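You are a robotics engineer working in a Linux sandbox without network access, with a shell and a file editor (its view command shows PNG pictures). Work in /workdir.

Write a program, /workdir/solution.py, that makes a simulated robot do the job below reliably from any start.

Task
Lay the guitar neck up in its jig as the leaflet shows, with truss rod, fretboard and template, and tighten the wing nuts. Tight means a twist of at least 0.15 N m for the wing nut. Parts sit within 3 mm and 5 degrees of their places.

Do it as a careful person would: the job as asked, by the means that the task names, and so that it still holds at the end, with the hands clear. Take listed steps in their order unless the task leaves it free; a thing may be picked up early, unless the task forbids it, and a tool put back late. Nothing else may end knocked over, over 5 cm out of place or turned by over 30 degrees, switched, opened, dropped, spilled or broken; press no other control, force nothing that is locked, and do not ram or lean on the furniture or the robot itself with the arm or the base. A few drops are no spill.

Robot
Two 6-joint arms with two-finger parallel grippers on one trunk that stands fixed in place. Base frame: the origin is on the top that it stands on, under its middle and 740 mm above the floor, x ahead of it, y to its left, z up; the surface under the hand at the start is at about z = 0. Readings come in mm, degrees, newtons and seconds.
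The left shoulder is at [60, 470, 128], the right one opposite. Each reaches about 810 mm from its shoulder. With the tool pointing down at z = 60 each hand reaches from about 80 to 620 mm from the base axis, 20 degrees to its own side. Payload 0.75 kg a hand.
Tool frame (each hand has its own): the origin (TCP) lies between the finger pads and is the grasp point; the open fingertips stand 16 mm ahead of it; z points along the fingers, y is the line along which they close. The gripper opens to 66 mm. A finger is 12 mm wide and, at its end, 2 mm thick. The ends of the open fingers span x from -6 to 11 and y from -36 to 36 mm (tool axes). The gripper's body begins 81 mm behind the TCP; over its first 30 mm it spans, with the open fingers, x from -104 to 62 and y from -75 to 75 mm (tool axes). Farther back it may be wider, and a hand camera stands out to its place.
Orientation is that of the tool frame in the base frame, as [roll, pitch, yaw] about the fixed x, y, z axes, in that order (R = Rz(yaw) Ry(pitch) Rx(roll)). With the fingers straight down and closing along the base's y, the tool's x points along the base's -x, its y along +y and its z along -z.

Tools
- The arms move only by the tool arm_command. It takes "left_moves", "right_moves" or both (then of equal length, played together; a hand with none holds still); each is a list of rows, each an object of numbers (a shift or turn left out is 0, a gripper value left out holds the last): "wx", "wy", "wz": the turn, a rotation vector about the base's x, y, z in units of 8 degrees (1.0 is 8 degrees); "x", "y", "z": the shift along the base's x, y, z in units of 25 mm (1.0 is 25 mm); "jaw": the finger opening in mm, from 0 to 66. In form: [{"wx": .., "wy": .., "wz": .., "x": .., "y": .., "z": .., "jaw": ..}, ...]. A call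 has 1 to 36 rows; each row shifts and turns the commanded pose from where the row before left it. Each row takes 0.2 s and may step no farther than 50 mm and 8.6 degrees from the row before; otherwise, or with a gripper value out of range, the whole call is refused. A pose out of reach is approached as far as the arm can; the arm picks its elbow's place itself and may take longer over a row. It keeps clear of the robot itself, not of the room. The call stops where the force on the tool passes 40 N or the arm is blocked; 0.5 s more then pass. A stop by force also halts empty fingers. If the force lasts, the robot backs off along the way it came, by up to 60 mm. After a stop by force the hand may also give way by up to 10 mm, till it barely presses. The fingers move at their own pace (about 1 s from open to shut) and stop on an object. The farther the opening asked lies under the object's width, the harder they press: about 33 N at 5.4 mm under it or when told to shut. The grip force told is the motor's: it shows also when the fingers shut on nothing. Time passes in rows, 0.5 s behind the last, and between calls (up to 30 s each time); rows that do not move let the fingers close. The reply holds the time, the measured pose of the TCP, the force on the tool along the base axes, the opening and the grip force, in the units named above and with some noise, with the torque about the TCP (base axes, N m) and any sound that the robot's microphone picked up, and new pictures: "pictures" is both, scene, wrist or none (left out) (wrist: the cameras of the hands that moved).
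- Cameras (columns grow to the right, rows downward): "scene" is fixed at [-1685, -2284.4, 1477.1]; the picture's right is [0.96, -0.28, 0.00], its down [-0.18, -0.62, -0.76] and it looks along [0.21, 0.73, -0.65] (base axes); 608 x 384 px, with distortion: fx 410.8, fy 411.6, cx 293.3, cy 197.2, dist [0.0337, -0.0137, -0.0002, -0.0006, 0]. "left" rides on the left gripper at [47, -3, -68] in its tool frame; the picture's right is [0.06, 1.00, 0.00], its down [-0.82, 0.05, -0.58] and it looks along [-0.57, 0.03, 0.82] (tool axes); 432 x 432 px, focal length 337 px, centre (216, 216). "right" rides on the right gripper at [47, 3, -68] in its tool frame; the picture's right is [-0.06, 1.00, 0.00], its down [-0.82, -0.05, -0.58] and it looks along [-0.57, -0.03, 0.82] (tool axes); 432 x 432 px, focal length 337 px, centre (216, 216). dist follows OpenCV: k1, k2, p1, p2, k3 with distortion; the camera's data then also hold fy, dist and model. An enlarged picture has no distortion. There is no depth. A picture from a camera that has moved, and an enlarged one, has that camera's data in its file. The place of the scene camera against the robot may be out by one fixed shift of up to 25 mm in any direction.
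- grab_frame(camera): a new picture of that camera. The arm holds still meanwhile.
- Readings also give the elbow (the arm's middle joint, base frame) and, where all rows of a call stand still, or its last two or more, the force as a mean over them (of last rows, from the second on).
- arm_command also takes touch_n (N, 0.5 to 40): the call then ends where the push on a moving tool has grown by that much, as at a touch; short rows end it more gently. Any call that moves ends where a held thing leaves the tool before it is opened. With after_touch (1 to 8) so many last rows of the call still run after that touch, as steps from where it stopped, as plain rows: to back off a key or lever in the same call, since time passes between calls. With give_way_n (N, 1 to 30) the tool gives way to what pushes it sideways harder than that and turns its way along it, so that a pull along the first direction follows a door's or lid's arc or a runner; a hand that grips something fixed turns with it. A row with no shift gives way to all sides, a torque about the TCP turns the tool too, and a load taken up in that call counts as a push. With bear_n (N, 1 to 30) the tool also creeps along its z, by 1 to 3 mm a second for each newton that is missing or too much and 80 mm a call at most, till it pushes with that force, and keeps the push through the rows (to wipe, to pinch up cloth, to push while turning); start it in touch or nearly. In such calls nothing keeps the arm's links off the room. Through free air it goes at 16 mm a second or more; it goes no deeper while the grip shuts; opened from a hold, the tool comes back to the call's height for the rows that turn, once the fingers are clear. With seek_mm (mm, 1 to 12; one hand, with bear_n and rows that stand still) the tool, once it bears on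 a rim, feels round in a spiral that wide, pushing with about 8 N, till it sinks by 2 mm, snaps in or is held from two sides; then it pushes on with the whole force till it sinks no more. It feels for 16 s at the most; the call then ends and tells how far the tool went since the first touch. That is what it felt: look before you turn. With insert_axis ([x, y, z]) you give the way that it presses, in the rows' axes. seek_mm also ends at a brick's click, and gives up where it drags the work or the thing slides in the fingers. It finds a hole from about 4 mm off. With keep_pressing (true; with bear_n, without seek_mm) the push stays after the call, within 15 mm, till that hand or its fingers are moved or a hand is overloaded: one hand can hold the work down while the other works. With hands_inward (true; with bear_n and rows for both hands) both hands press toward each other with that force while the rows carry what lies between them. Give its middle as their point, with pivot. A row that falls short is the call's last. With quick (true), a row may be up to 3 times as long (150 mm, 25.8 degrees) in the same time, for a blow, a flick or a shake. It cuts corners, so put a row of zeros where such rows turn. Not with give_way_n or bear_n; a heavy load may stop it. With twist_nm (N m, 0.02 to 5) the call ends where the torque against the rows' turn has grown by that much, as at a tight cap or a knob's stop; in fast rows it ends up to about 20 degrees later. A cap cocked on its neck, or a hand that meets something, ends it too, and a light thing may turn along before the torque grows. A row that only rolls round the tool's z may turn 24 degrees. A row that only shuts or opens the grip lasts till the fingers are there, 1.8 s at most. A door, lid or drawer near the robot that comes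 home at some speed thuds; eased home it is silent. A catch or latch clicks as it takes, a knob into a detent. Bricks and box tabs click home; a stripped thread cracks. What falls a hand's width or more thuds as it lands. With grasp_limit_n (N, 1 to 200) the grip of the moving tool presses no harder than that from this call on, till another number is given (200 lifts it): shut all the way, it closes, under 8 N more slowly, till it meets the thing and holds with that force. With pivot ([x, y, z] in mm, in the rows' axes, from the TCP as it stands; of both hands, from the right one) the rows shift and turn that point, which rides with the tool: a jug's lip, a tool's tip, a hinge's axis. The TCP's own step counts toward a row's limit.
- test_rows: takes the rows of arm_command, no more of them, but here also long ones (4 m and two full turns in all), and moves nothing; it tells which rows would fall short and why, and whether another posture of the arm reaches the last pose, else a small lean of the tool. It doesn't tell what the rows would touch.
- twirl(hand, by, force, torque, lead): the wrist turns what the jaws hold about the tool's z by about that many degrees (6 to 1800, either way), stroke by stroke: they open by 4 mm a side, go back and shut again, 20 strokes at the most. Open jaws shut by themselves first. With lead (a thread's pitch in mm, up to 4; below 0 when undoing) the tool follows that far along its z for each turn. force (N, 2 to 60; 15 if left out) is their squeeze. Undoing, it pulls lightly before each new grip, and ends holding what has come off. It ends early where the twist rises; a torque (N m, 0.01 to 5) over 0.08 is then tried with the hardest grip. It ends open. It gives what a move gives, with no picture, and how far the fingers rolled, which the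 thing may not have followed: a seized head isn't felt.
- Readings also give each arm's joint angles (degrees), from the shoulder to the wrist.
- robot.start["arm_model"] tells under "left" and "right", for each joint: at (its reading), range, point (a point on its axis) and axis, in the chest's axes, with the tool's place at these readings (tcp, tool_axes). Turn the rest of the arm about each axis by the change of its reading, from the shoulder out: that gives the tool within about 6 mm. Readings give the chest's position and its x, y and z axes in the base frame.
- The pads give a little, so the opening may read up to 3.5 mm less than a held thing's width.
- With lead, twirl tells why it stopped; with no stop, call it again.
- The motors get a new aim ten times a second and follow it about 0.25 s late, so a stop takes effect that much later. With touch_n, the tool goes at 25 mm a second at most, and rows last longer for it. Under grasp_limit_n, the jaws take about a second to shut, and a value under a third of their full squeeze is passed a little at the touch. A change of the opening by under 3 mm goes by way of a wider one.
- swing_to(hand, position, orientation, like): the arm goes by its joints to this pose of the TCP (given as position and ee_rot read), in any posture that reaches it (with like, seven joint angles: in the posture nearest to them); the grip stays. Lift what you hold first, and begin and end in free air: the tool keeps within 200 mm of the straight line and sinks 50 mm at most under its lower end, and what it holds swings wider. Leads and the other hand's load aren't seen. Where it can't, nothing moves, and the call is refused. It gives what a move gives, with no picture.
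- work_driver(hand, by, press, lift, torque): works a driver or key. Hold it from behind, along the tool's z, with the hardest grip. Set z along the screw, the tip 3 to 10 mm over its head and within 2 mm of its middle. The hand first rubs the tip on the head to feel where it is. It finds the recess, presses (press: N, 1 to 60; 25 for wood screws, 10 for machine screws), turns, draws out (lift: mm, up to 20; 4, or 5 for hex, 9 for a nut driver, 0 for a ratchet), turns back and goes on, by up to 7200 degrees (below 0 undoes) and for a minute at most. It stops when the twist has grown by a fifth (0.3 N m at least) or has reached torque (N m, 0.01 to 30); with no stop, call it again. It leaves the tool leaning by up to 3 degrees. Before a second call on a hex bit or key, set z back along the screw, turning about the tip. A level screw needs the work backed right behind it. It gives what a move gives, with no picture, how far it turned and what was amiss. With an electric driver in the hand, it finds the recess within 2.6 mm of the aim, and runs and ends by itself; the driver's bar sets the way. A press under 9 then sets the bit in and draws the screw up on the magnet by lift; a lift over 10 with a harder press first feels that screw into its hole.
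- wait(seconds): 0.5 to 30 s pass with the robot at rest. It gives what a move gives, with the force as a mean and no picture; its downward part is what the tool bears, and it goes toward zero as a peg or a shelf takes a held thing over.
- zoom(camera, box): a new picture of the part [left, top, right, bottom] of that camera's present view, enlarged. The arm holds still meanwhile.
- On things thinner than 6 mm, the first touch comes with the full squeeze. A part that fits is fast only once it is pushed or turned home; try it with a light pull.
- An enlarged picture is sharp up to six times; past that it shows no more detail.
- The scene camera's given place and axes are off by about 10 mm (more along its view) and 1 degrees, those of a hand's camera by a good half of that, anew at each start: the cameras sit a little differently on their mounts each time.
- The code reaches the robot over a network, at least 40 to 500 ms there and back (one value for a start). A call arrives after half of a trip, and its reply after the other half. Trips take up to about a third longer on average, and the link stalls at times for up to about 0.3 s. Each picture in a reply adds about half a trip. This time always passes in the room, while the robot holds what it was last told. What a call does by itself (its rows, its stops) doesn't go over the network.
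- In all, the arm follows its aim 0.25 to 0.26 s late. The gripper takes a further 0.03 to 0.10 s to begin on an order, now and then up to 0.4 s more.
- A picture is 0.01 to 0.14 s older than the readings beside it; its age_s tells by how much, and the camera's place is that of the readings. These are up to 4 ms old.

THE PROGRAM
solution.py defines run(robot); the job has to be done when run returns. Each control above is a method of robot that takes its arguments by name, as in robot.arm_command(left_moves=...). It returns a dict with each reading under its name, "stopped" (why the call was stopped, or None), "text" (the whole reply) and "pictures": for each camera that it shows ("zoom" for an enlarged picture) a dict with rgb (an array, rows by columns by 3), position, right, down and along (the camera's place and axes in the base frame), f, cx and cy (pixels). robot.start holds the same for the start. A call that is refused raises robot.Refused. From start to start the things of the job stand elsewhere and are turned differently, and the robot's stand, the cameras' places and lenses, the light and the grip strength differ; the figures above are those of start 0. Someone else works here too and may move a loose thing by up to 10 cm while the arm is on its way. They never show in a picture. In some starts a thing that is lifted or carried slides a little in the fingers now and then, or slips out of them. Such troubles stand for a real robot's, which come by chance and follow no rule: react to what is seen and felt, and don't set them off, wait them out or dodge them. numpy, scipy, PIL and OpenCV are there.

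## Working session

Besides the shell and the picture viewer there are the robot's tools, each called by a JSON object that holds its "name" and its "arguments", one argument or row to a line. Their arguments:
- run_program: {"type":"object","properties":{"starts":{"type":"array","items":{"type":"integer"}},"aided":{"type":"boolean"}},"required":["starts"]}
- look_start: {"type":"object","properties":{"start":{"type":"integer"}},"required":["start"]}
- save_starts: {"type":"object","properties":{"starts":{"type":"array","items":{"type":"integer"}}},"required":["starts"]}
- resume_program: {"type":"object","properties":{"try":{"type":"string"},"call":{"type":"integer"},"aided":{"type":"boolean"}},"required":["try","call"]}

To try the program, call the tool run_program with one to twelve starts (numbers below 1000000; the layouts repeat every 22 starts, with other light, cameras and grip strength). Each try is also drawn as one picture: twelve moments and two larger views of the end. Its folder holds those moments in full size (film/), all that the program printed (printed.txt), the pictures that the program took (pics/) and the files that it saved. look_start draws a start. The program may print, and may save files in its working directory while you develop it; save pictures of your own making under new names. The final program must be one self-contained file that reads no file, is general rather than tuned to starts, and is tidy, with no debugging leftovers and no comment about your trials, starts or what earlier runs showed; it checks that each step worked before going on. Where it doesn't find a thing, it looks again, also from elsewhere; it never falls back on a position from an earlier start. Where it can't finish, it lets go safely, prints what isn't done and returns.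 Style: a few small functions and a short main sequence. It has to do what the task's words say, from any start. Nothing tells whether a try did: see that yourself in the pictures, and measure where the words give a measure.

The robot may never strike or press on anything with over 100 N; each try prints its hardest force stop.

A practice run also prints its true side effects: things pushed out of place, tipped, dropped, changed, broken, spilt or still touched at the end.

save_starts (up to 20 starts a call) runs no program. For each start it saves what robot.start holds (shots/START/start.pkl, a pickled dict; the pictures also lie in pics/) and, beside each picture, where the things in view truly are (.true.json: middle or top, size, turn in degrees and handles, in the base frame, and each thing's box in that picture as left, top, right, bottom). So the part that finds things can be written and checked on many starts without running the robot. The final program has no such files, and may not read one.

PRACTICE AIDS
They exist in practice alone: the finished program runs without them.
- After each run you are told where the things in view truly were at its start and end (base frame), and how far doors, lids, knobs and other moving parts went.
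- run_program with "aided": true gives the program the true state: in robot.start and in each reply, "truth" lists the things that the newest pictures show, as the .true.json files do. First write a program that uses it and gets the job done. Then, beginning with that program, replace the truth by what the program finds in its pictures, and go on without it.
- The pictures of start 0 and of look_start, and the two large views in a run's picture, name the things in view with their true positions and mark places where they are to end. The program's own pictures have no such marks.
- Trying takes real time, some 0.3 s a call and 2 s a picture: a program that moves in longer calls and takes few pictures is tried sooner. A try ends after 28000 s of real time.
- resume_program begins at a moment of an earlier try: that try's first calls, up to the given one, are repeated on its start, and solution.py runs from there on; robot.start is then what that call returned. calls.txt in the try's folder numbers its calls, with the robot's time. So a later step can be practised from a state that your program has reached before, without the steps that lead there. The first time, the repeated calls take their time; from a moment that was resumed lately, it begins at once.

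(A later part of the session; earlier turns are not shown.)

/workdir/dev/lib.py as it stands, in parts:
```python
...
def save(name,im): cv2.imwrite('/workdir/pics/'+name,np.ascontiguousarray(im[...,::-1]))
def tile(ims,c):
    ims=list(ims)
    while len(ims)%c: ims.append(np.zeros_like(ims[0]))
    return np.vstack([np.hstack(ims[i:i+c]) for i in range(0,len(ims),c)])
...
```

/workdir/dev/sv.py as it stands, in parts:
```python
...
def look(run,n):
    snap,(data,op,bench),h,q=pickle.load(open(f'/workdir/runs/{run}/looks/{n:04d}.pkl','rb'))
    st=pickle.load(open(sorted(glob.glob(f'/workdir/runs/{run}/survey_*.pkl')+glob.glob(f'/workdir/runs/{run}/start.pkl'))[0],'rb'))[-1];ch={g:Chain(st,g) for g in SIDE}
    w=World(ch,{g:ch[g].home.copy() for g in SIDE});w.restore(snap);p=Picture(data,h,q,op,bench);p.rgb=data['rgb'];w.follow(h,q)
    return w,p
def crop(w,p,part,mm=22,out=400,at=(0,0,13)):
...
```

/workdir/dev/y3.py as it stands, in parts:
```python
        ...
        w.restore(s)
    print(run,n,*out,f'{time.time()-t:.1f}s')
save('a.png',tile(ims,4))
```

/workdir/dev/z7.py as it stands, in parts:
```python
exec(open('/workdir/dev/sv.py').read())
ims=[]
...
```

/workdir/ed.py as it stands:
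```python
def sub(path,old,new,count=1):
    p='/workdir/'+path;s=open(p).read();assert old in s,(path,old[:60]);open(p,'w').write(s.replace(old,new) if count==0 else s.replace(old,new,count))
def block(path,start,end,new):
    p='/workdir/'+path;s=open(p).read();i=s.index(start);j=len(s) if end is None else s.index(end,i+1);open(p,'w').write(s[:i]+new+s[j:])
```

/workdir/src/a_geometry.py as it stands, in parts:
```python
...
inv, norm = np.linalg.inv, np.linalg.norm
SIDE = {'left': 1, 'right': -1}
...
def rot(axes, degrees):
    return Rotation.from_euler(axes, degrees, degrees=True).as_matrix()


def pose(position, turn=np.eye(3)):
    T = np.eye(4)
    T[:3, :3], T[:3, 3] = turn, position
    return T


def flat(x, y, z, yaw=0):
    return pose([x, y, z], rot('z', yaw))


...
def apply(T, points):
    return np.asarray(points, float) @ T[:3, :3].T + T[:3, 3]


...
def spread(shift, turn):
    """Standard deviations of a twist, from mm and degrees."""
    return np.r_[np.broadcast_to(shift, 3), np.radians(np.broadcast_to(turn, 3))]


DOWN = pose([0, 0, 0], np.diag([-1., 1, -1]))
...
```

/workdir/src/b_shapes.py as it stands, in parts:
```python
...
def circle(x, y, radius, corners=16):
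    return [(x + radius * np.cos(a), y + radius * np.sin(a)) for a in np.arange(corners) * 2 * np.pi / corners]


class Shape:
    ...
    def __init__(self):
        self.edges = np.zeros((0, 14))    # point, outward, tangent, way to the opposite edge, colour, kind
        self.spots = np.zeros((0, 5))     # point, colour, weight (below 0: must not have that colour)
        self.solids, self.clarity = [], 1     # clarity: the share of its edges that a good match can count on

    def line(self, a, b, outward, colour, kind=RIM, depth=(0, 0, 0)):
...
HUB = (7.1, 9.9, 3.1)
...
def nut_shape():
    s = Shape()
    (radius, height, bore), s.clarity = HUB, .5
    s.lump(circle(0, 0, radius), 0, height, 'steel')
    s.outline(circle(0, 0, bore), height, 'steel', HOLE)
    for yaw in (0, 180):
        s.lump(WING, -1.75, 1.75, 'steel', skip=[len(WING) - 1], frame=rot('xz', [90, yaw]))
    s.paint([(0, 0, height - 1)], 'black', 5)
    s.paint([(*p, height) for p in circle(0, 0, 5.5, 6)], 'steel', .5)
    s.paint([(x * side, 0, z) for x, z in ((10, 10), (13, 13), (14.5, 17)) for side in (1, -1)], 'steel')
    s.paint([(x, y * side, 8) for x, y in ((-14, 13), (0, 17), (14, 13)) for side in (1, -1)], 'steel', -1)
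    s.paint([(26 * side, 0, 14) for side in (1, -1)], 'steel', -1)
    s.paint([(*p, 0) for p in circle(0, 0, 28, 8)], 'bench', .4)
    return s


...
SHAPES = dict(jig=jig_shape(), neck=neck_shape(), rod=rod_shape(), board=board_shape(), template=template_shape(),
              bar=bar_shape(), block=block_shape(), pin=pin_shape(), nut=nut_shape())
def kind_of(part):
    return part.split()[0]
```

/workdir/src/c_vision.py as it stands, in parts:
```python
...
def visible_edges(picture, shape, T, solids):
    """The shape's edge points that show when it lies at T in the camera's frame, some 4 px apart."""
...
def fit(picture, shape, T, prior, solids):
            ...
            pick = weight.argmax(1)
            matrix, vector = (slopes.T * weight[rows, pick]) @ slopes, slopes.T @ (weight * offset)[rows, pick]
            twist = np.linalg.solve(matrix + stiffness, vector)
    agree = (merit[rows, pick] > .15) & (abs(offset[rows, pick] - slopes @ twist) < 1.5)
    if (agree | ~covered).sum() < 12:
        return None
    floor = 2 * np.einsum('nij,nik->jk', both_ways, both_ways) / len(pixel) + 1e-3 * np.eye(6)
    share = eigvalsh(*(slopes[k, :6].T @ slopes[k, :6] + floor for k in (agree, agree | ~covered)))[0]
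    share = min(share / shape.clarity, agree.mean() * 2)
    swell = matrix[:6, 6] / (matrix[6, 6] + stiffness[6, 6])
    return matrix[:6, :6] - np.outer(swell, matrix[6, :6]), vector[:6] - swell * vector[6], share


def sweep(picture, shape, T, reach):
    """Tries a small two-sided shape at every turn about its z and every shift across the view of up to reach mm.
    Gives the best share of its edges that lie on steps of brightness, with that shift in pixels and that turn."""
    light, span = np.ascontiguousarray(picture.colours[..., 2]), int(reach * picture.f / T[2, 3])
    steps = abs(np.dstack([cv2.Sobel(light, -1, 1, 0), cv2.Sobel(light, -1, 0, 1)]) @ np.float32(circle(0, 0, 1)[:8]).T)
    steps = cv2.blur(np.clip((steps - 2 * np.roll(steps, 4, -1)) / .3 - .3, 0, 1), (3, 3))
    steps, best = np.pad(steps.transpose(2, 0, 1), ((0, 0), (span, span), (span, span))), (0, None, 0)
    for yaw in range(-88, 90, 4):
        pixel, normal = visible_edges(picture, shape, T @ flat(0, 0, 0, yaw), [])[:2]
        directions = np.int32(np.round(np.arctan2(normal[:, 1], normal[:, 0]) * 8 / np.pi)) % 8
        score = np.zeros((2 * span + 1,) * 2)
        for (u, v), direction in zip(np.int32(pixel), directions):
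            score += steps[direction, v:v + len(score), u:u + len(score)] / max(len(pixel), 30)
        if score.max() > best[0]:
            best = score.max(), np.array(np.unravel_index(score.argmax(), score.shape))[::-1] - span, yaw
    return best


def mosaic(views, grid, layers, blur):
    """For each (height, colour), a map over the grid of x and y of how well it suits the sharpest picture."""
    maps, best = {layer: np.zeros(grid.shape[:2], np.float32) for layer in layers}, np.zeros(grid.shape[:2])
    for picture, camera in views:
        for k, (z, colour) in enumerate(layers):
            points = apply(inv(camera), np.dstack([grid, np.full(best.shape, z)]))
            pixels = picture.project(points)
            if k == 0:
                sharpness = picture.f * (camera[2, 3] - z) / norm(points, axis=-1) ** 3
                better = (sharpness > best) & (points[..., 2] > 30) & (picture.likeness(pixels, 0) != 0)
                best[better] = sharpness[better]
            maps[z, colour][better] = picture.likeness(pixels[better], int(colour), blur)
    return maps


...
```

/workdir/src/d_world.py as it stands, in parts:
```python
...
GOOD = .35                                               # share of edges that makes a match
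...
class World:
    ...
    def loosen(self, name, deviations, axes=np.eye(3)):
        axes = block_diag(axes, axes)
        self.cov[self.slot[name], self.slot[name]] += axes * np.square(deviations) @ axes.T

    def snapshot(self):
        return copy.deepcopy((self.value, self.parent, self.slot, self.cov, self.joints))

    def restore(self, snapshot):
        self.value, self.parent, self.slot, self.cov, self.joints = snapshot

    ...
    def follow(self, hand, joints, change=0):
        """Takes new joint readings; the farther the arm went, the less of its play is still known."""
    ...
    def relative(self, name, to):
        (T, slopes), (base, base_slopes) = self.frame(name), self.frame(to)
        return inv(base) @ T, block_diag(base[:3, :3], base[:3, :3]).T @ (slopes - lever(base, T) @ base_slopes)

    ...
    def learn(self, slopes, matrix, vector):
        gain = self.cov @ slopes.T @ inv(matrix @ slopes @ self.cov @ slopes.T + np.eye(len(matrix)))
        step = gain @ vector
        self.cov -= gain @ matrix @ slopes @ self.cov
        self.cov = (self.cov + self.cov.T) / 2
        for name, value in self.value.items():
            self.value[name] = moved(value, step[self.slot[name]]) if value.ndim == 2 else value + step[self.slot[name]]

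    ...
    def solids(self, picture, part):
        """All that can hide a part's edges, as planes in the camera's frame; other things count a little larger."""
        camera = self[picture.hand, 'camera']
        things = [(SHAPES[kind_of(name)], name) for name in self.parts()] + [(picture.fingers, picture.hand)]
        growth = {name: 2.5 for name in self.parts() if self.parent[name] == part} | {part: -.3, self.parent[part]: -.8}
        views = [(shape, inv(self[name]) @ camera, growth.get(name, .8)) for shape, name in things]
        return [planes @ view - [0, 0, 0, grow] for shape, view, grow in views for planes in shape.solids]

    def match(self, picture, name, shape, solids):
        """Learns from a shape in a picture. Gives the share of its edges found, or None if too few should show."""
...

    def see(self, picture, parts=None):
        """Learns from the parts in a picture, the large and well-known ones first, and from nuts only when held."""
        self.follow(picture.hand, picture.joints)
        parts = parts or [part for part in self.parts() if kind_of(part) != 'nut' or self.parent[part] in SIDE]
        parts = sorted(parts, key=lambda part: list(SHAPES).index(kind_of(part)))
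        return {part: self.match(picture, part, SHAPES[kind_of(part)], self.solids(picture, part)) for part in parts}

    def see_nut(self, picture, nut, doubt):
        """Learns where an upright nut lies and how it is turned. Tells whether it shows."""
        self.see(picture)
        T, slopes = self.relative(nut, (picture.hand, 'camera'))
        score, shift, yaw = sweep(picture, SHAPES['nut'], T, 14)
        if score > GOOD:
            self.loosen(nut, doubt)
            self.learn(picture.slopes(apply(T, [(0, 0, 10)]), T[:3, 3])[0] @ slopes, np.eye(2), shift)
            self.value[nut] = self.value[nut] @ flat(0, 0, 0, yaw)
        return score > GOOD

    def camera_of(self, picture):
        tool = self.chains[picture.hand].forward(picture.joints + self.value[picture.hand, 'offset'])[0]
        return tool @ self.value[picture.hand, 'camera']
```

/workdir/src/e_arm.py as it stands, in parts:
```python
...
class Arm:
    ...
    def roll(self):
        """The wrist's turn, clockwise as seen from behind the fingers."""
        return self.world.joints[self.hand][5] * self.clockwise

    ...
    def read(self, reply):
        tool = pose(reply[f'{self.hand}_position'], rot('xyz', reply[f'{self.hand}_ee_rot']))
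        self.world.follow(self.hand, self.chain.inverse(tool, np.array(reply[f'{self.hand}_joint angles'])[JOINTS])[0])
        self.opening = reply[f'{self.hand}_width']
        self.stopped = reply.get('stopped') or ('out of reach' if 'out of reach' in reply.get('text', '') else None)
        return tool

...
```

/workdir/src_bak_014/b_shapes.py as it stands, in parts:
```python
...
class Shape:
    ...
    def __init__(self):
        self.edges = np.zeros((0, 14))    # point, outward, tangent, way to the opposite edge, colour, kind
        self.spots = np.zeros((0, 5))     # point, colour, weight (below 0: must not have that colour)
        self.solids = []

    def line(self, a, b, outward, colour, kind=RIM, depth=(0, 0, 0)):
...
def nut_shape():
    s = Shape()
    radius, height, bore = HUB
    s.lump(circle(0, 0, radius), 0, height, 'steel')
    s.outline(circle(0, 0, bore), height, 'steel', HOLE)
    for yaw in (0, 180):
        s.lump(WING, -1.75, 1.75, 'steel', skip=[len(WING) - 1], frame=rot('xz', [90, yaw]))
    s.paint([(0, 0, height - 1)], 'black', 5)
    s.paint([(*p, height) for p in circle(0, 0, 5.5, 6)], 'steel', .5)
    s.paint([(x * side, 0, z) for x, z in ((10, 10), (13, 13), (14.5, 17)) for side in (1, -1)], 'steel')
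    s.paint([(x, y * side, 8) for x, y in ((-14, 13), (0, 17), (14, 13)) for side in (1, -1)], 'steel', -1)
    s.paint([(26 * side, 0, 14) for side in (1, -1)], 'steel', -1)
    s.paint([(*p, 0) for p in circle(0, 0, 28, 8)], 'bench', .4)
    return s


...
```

```bash
cd /workdir; python3 - <<'E'
import re
rs=[260]+list(range(200,80,-5))
T={}
for l in open('runs/017_start3/printed.txt'):
    m=re.match(r'(\d+) (-?\d+) (-?\d+) (\d+) \[',l)
    if not m: continue
    r=[(rs[min(int(a)-6,len(rs)-1)],float(c),b[-5:]) for a,b,c in re.findall(r'\(row (\d+): (.*?); short by ([\d.]+)',l)]
    T.setdefault((int(m[2]),int(m[3]),int(m[4])),{})[int(m[1])]=[f'{a+c:.0f}{"" if b==" body" else b}' for a,c,b in r]
for k,v in T.items(): print(k,v)
E
```

```text
(-90, 0, 0) {66: ['162', '136'], 24: ['162', '139']}
(-90, 0, 15) {66: ['121', '121'], 24: ['125', '125']}
(-90, 0, 30) {66: ['115', '121'], 24: ['118', '123']}
(-90, 45, 0) {66: ['161', '161'], 24: ['153', '153']}
(-90, 45, 15) {66: ['145', '143'], 24: ['139', '139']}
(-90, 45, 30) {66: ['132', '136'], 24: ['126', '129']}
(-90, 90, 0) {66: ['179', '171'], 24: ['179', '150']}
(-90, 90, 15) {66: ['157', '157'], 24: ['137', '137']}
(-90, 90, 30) {66: ['147', '150'], 24: ['129', '129']}
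(-90, 135, 0) {66: ['172', '172'], 24: ['168', '156']}
(-90, 135, 15) {66: ['156', '156'], 24: ['142', '141']}
(-90, 135, 30) {66: ['141', '141'], 24: ['129', '129']}
(-90, -90, 0) {66: ['183', '171'], 24: ['183', '149']}
(-90, -90, 15) {66: ['157', '157'], 24: ['137', '137']}
(-90, -90, 30) {66: ['146', '148'], 24: ['128', '130']}
(-60, 0, 0) {66: ['143', '138'], 24: ['143', '141']}
(-60, 0, 15) {66: ['124', '124'], 24: ['127', '127']}
(-60, 0, 30) {66: ['117', '123'], 24: ['120', '124']}
(-60, 45, 0) {66: ['175', '175'], 24: ['160', '160']}
(-60, 45, 15) {66: ['160', '157'], 24: ['144', '144']}
(-60, 45, 30) {66: ['146', '148'], 24: ['132', '133']}
(-60, 90, 0) {66: ['173', '173'], 24: ['166', '152']}
(-60, 90, 15) {66: ['160', '160'], 24: ['139', '139']}
(-60, 90, 30) {66: ['148', '150'], 24: ['131', '131']}
(-60, 135, 0) {66: ['161', '161'], 24: ['157', '153']}
(-60, 135, 15) {66: ['144', '142'], 24: ['138', '137']}
(-60, 135, 30) {66: ['128', '129'], 24: ['125', '125']}
(-60, -90, 0) {66: ['173', '173'], 24: ['167', '152']}
(-60, -90, 15) {66: ['159', '159'], 24: ['139', '139']}
(-60, -90, 30) {66: ['150', '151'], 24: ['130', '131']}
(10, 0, 0) {66: ['139', '139'], 24: ['142', '142']}
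(10, 0, 15) {66: ['126', '126'], 24: ['129', '130']}
(10, 0, 30) {66: ['119', '124'], 24: ['122', '126']}
(10, 45, 0) {66: ['176', '176'], 24: ['162', '161']}
(10, 45, 15) {66: ['162', '160'], 24: ['147', '146']}
(10, 45, 30) {66: ['148', '150'], 24: ['134', '135']}
(10, 90, 0) {66: ['175', '175'], 24: ['155', '154']}
(10, 90, 15) {66: ['162', '162'], 24: ['142', '142']}
(10, 90, 30) {66: ['151', '153'], 24: ['132', '134']}
(10, 135, 0) {66: ['165', '165'], 24: ['157', '156']}
(10, 135, 15) {66: ['150', '149'], 24: ['142', '140']}
(10, 135, 30) {66: ['135', '135'], 24: ['127', '127']}
(10, -90, 0) {66: ['176', '175'], 24: ['155', '154']}
(10, -90, 15) {66: ['162', '162'], 24: ['142', '142']}
(10, -90, 30) {66: ['152', '154'], 24: ['133', '134']}
```

```bash
cd /workdir; rm -rf src_bak_017; cp -r src src_bak_017; python3 - <<'E'
from ed import *
sub('src/b_shapes.py',"        self.solids, self.clarity = [], 1     # clarity: the share of its edges that a good match can count on\n","        self.solids = []\n")
sub('src/b_shapes.py',"    (radius, height, bore), s.clarity = HUB, .5\n","    radius, height, bore = HUB\n")
sub('src/c_vision.py',"    share = min(share / shape.clarity, agree.mean() * 2)\n","    share = min(share, agree.mean() * 2)\n")
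block('src/c_vision.py','def sweep(','def mosaic(','''def sweep(picture, shape, T, prior, turns, solids):
    """Tries a small shape at each of these turns and at every likely shift across the view. Gives the best share of
    its edges that lie on steps of brightness, with that shift in pixels and that turn."""
    slopes = picture.slopes(T[None, :3, 3], T[:3, 3])[0]
    doubt = slopes @ prior @ slopes.T + np.eye(2)
    span = int(min(3.5 * np.sqrt(doubt.diagonal().max()), 14 * picture.f / T[2, 3]))
    shifts = np.dstack(np.meshgrid(*[np.arange(-span, span + 1)] * 2))
    light = np.ascontiguousarray(picture.colours[..., 2])
    steps = abs(np.dstack([cv2.Sobel(light, -1, 1, 0), cv2.Sobel(light, -1, 0, 1)]) @ np.float32(circle(0, 0, 1)[:8]).T)
    steps = cv2.blur(np.clip((steps - 2 * np.roll(steps, 4, -1)) / .3 - .3, 0, 1), (3, 3))
    steps, best = np.pad(steps.transpose(2, 0, 1), ((0, 0), (span, span), (span, span))), (0, None, None)
    for turn in turns:
        pixel, normal = visible_edges(picture, shape, T @ turn, solids)[:2]
        directions = np.int32(np.round(np.arctan2(normal[:, 1], normal[:, 0]) * 8 / np.pi)) % 8
        score = -(shifts @ inv(doubt) * shifts).sum(2) / 250
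        for (u, v), direction in zip(np.int32(pixel), directions):
            score += steps[direction, v:v + len(score), u:u + len(score)] / max(len(pixel), 30)
        if score.max() > best[0]:
            best = score.max(), shifts.reshape(-1, 2)[score.argmax()], turn
    return best


''')
block('src/d_world.py','    def see(self','    def camera_of','''    def see(self, picture, parts=None):
        """Learns from the parts in a picture but for the nuts, the large and well-known ones first."""
        self.follow(picture.hand, picture.joints)
        parts = parts or [part for part in self.parts() if kind_of(part) != 'nut']
        parts = sorted(parts, key=lambda part: list(SHAPES).index(kind_of(part)))
        return {part: self.match(picture, part, SHAPES[kind_of(part)], self.solids(picture, part)) for part in parts}

    def see_nut(self, picture, nut, doubt):
        """Learns where a nut is and how it is turned, upright or in the fingers. Tells whether it shows."""
        self.see(picture)
        before, held = self.snapshot(), self.parent[nut] in SIDE
        self.loosen(nut, doubt)
        T, slopes = self.relative(nut, (picture.hand, 'camera'))
        angles = product(range(-20, 21, 4), (0, -5, 5)) if held else product(range(-88, 90, 4), [0])
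        turns = [flat(0, 0, 7) @ pose([0, 0, 0], rot('zy', angle)) @ flat(0, 0, -7) for angle in angles]
        prior = slopes @ self.cov @ slopes.T + np.diag(spread(0 if held else 3, 0) ** 2)
        score, shift, turn = sweep(picture, SHAPES['nut'], T, prior, turns, self.solids(picture, nut))
        if score > GOOD:
            self.learn(picture.slopes(apply(T, [(0, 0, 10)]), T[:3, 3])[0] @ slopes, np.eye(2), shift)
            self.value[nut] = self.value[nut] @ turn
        else:
            self.restore(before)
        return score > GOOD

''')
E
cat > dev/z2.py <<'E'
exec(open('/workdir/dev/sv.py').read())
ims=[];_s=sweep
def sweep(*a):
    global last; last=_s(*a); return last
for run,nut in (('015_start3','nut 2'),('015_start9','nut 2'),('015_start5','nut 0'),('015_start7',None)):
    L=[l for l in open(f'/workdir/runs/{run}/printed.txt') if ' look ' in l and 'nut' in l and 'in hand' in l and 'nut' in l.split('in hand')[0][-8:]]
    nut=L[0].split(' in hand')[0][-5:];ns=[int(l[1:].split()[0]) for l in L][:10];val=None
    for n in ns:
        w,p=look(run,n)
        if val is not None: w.value[nut]=val
        else: print(run,nut,w.value[nut][:3,3])
        t=time.time();ok=w.see_nut(p,nut,spread([1,.25,.3],[.3,1,.3]));val=w.value[nut];X=w.value[nut]
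        print(run,n,ok,f'{last[0]:.2f}',last[1],X[:3,3],Rotation.from_matrix(X[:3,:3]@DOWN[:3,:3]).as_euler('zyx',degrees=True),f'{time.time()-t:.1f}s')
        im=crop(w,p,nut,24,280,(0,0,10)); cv2.putText(im,f'{run[4:]} {n} {last[0]:.2f}',(3,14),0,.5,(255,255,0),1); ims.append(im)
save('a.png',tile(ims[:20],5));save('b.png',tile(ims[20:],5))
E
OMP_NUM_THREADS=1 python3 dev/z2.py
```

```text
015_start3 nut 2 [-0.81 -0.   18.66]
015_start3 40 True 0.61 [-1  8] [-2.58 -0.08 17.8 ] [ 3.98  0.55 -0.04] 0.3s
015_start3 42 True 0.54 [1 0] [-3.12  0.02 17.69] [ 4.03 -4.51  0.32] 0.3s
015_start3 43 True 0.47 [0 0] [-3.11  0.01 17.7 ] [ 4.02 -4.53  0.31] 0.3s
015_start3 50 True 0.60 [0 1] [-3.3   0.02 17.57] [ 4.03 -4.48  0.32] 0.3s
015_start3 52 True 0.55 [-1  5] [-4.51 -0.05 17.38] [15.98 -4.18  0.29] 0.3s
015_start3 53 True 0.46 [0 2] [-5.36 -0.21 17.25] [20.14 -8.94  1.68] 0.2s
015_start3 59 True 0.53 [0 0] [-5.35 -0.2  17.24] [20.14 -8.94  1.69] 0.3s
015_start3 61 True 0.56 [0 0] [-5.35 -0.2  17.23] [20.15 -8.94  1.69] 0.2s
015_start3 62 True 0.46 [0 1] [-5.47 -0.19 17.2 ] [20.14 -8.9   1.69] 0.2s
015_start3 71 True 0.54 [ 1 -1] [-4.6   0.18 17.25] [19.97 -4.29  0.03] 0.3s
015_start9 nut 2 [-0.28  0.01 21.99]
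015_start9 38 True 0.50 [ 0 12] [-3.77  0.14 20.47] [17.21 -4.23  0.06] 0.3s
015_start9 40 True 0.51 [0 1] [-4.    0.16 20.39] [17.22 -4.18  0.07] 0.2s
015_start9 41 True 0.44 [-1  0] [-3.97  0.04 20.37] [17.18 -4.18  0.03] 0.2s
015_start9 50 True 0.48 [ 0 -3] [-3.21  0.01 20.65] [17.19 -4.4   0.02] 0.3s
015_start9 52 True 0.47 [0 0] [-3.21  0.01 20.65] [17.19 -4.41  0.02] 0.2s
015_start9 53 True 0.42 [1 0] [-2.6   0.29 20.65] [17.14  0.32 -1.44] 0.2s
015_start9 58 True 0.45 [ 0 -1] [-2.35  0.28 20.73] [17.14  0.25 -1.45] 0.3s
015_start9 60 True 0.48 [0 0] [-2.35  0.28 20.72] [17.15  0.25 -1.44] 0.2s
015_start9 61 True 0.38 [-1 -2] [-1.49  0.34 20.71] [17.2   4.98 -2.95] 0.2s
015_start9 69 True 0.50 [1 1] [-2.31  0.37 20.64] [17.13  0.26 -1.38] 0.3s
015_start5 nut 0 [ 0.17 -0.01 18.99]
015_start5 35 True 0.70 [0 2] [-0.15  0.01 18.67] [ 0.08 -0.2   0.01] 0.3s
015_start5 37 True 0.70 [0 0] [-0.75  0.01 18.6 ] [ 0.09 -5.22  0.03] 0.3s
015_start5 38 True 0.60 [0 0] [-0.75  0.01 18.61] [ 0.09 -5.22  0.03] 0.2s
015_start5 45 True 0.63 [0 0] [-0.74  0.02 18.61] [ 0.09 -5.23  0.04] 0.3s
015_start5 47 True 0.67 [0 0] [-0.74  0.02 18.6 ] [ 0.1  -5.23  0.04] 0.3s
015_start5 48 True 0.61 [0 0] [-0.74  0.02 18.6 ] [ 0.1  -5.23  0.05] 0.2s
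015_start5 57 True 0.63 [0 0] [-0.73  0.02 18.6 ] [ 0.1  -5.23  0.05] 0.3s
015_start5 59 True 0.65 [0 0] [-0.73  0.02 18.6 ] [ 0.1  -5.24  0.05] 0.3s
015_start5 60 True 0.60 [0 0] [-0.73  0.02 18.6 ] [ 0.1  -5.24  0.05] 0.2s
015_start5 69 True 0.58 [0 0] [-0.12  0.02 18.63] [ 0.1  -0.24  0.05] 0.3s
015_start7 nut 0 [-0.01  0.01 18.66]
015_start7 37 True 0.62 [0 0] [-0.64  0.01 18.78] [ 4.02 -4.91  0.  ] 0.3s
015_start7 39 True 0.62 [ 0 -1] [ 0.24  0.04 18.84] [ 0.01  0.01 -0.35] 0.4s
015_start7 40 True 0.55 [2 0] [-0.32  0.24 18.76] [ 4.01 -5.02 -0.31] 0.3s
015_start7 54 True 0.44 [-1  2] [-0.3   0.17 18.76] [-4.01  0.08 -0.68] 0.6s
015_start7 56 False 0.31 [-4 -2] [-0.29  0.17 18.73] [-4.    0.09 -0.67] 0.5s
015_start7 82 False 0.13 [-1 -3] [-0.29  0.17 18.72] [-3.98  0.09 -0.64] 0.3s
015_start7 85 False 0.00 None [-0.29  0.17 18.72] [-3.98  0.09 -0.64] 0.3s
015_start7 87 False 0.00 None [-0.29  0.17 18.72] [-3.99  0.09 -0.65] 0.6s
015_start7 89 False 0.00 None [-0.29  0.17 18.72] [-3.99  0.09 -0.65] 0.3s
```

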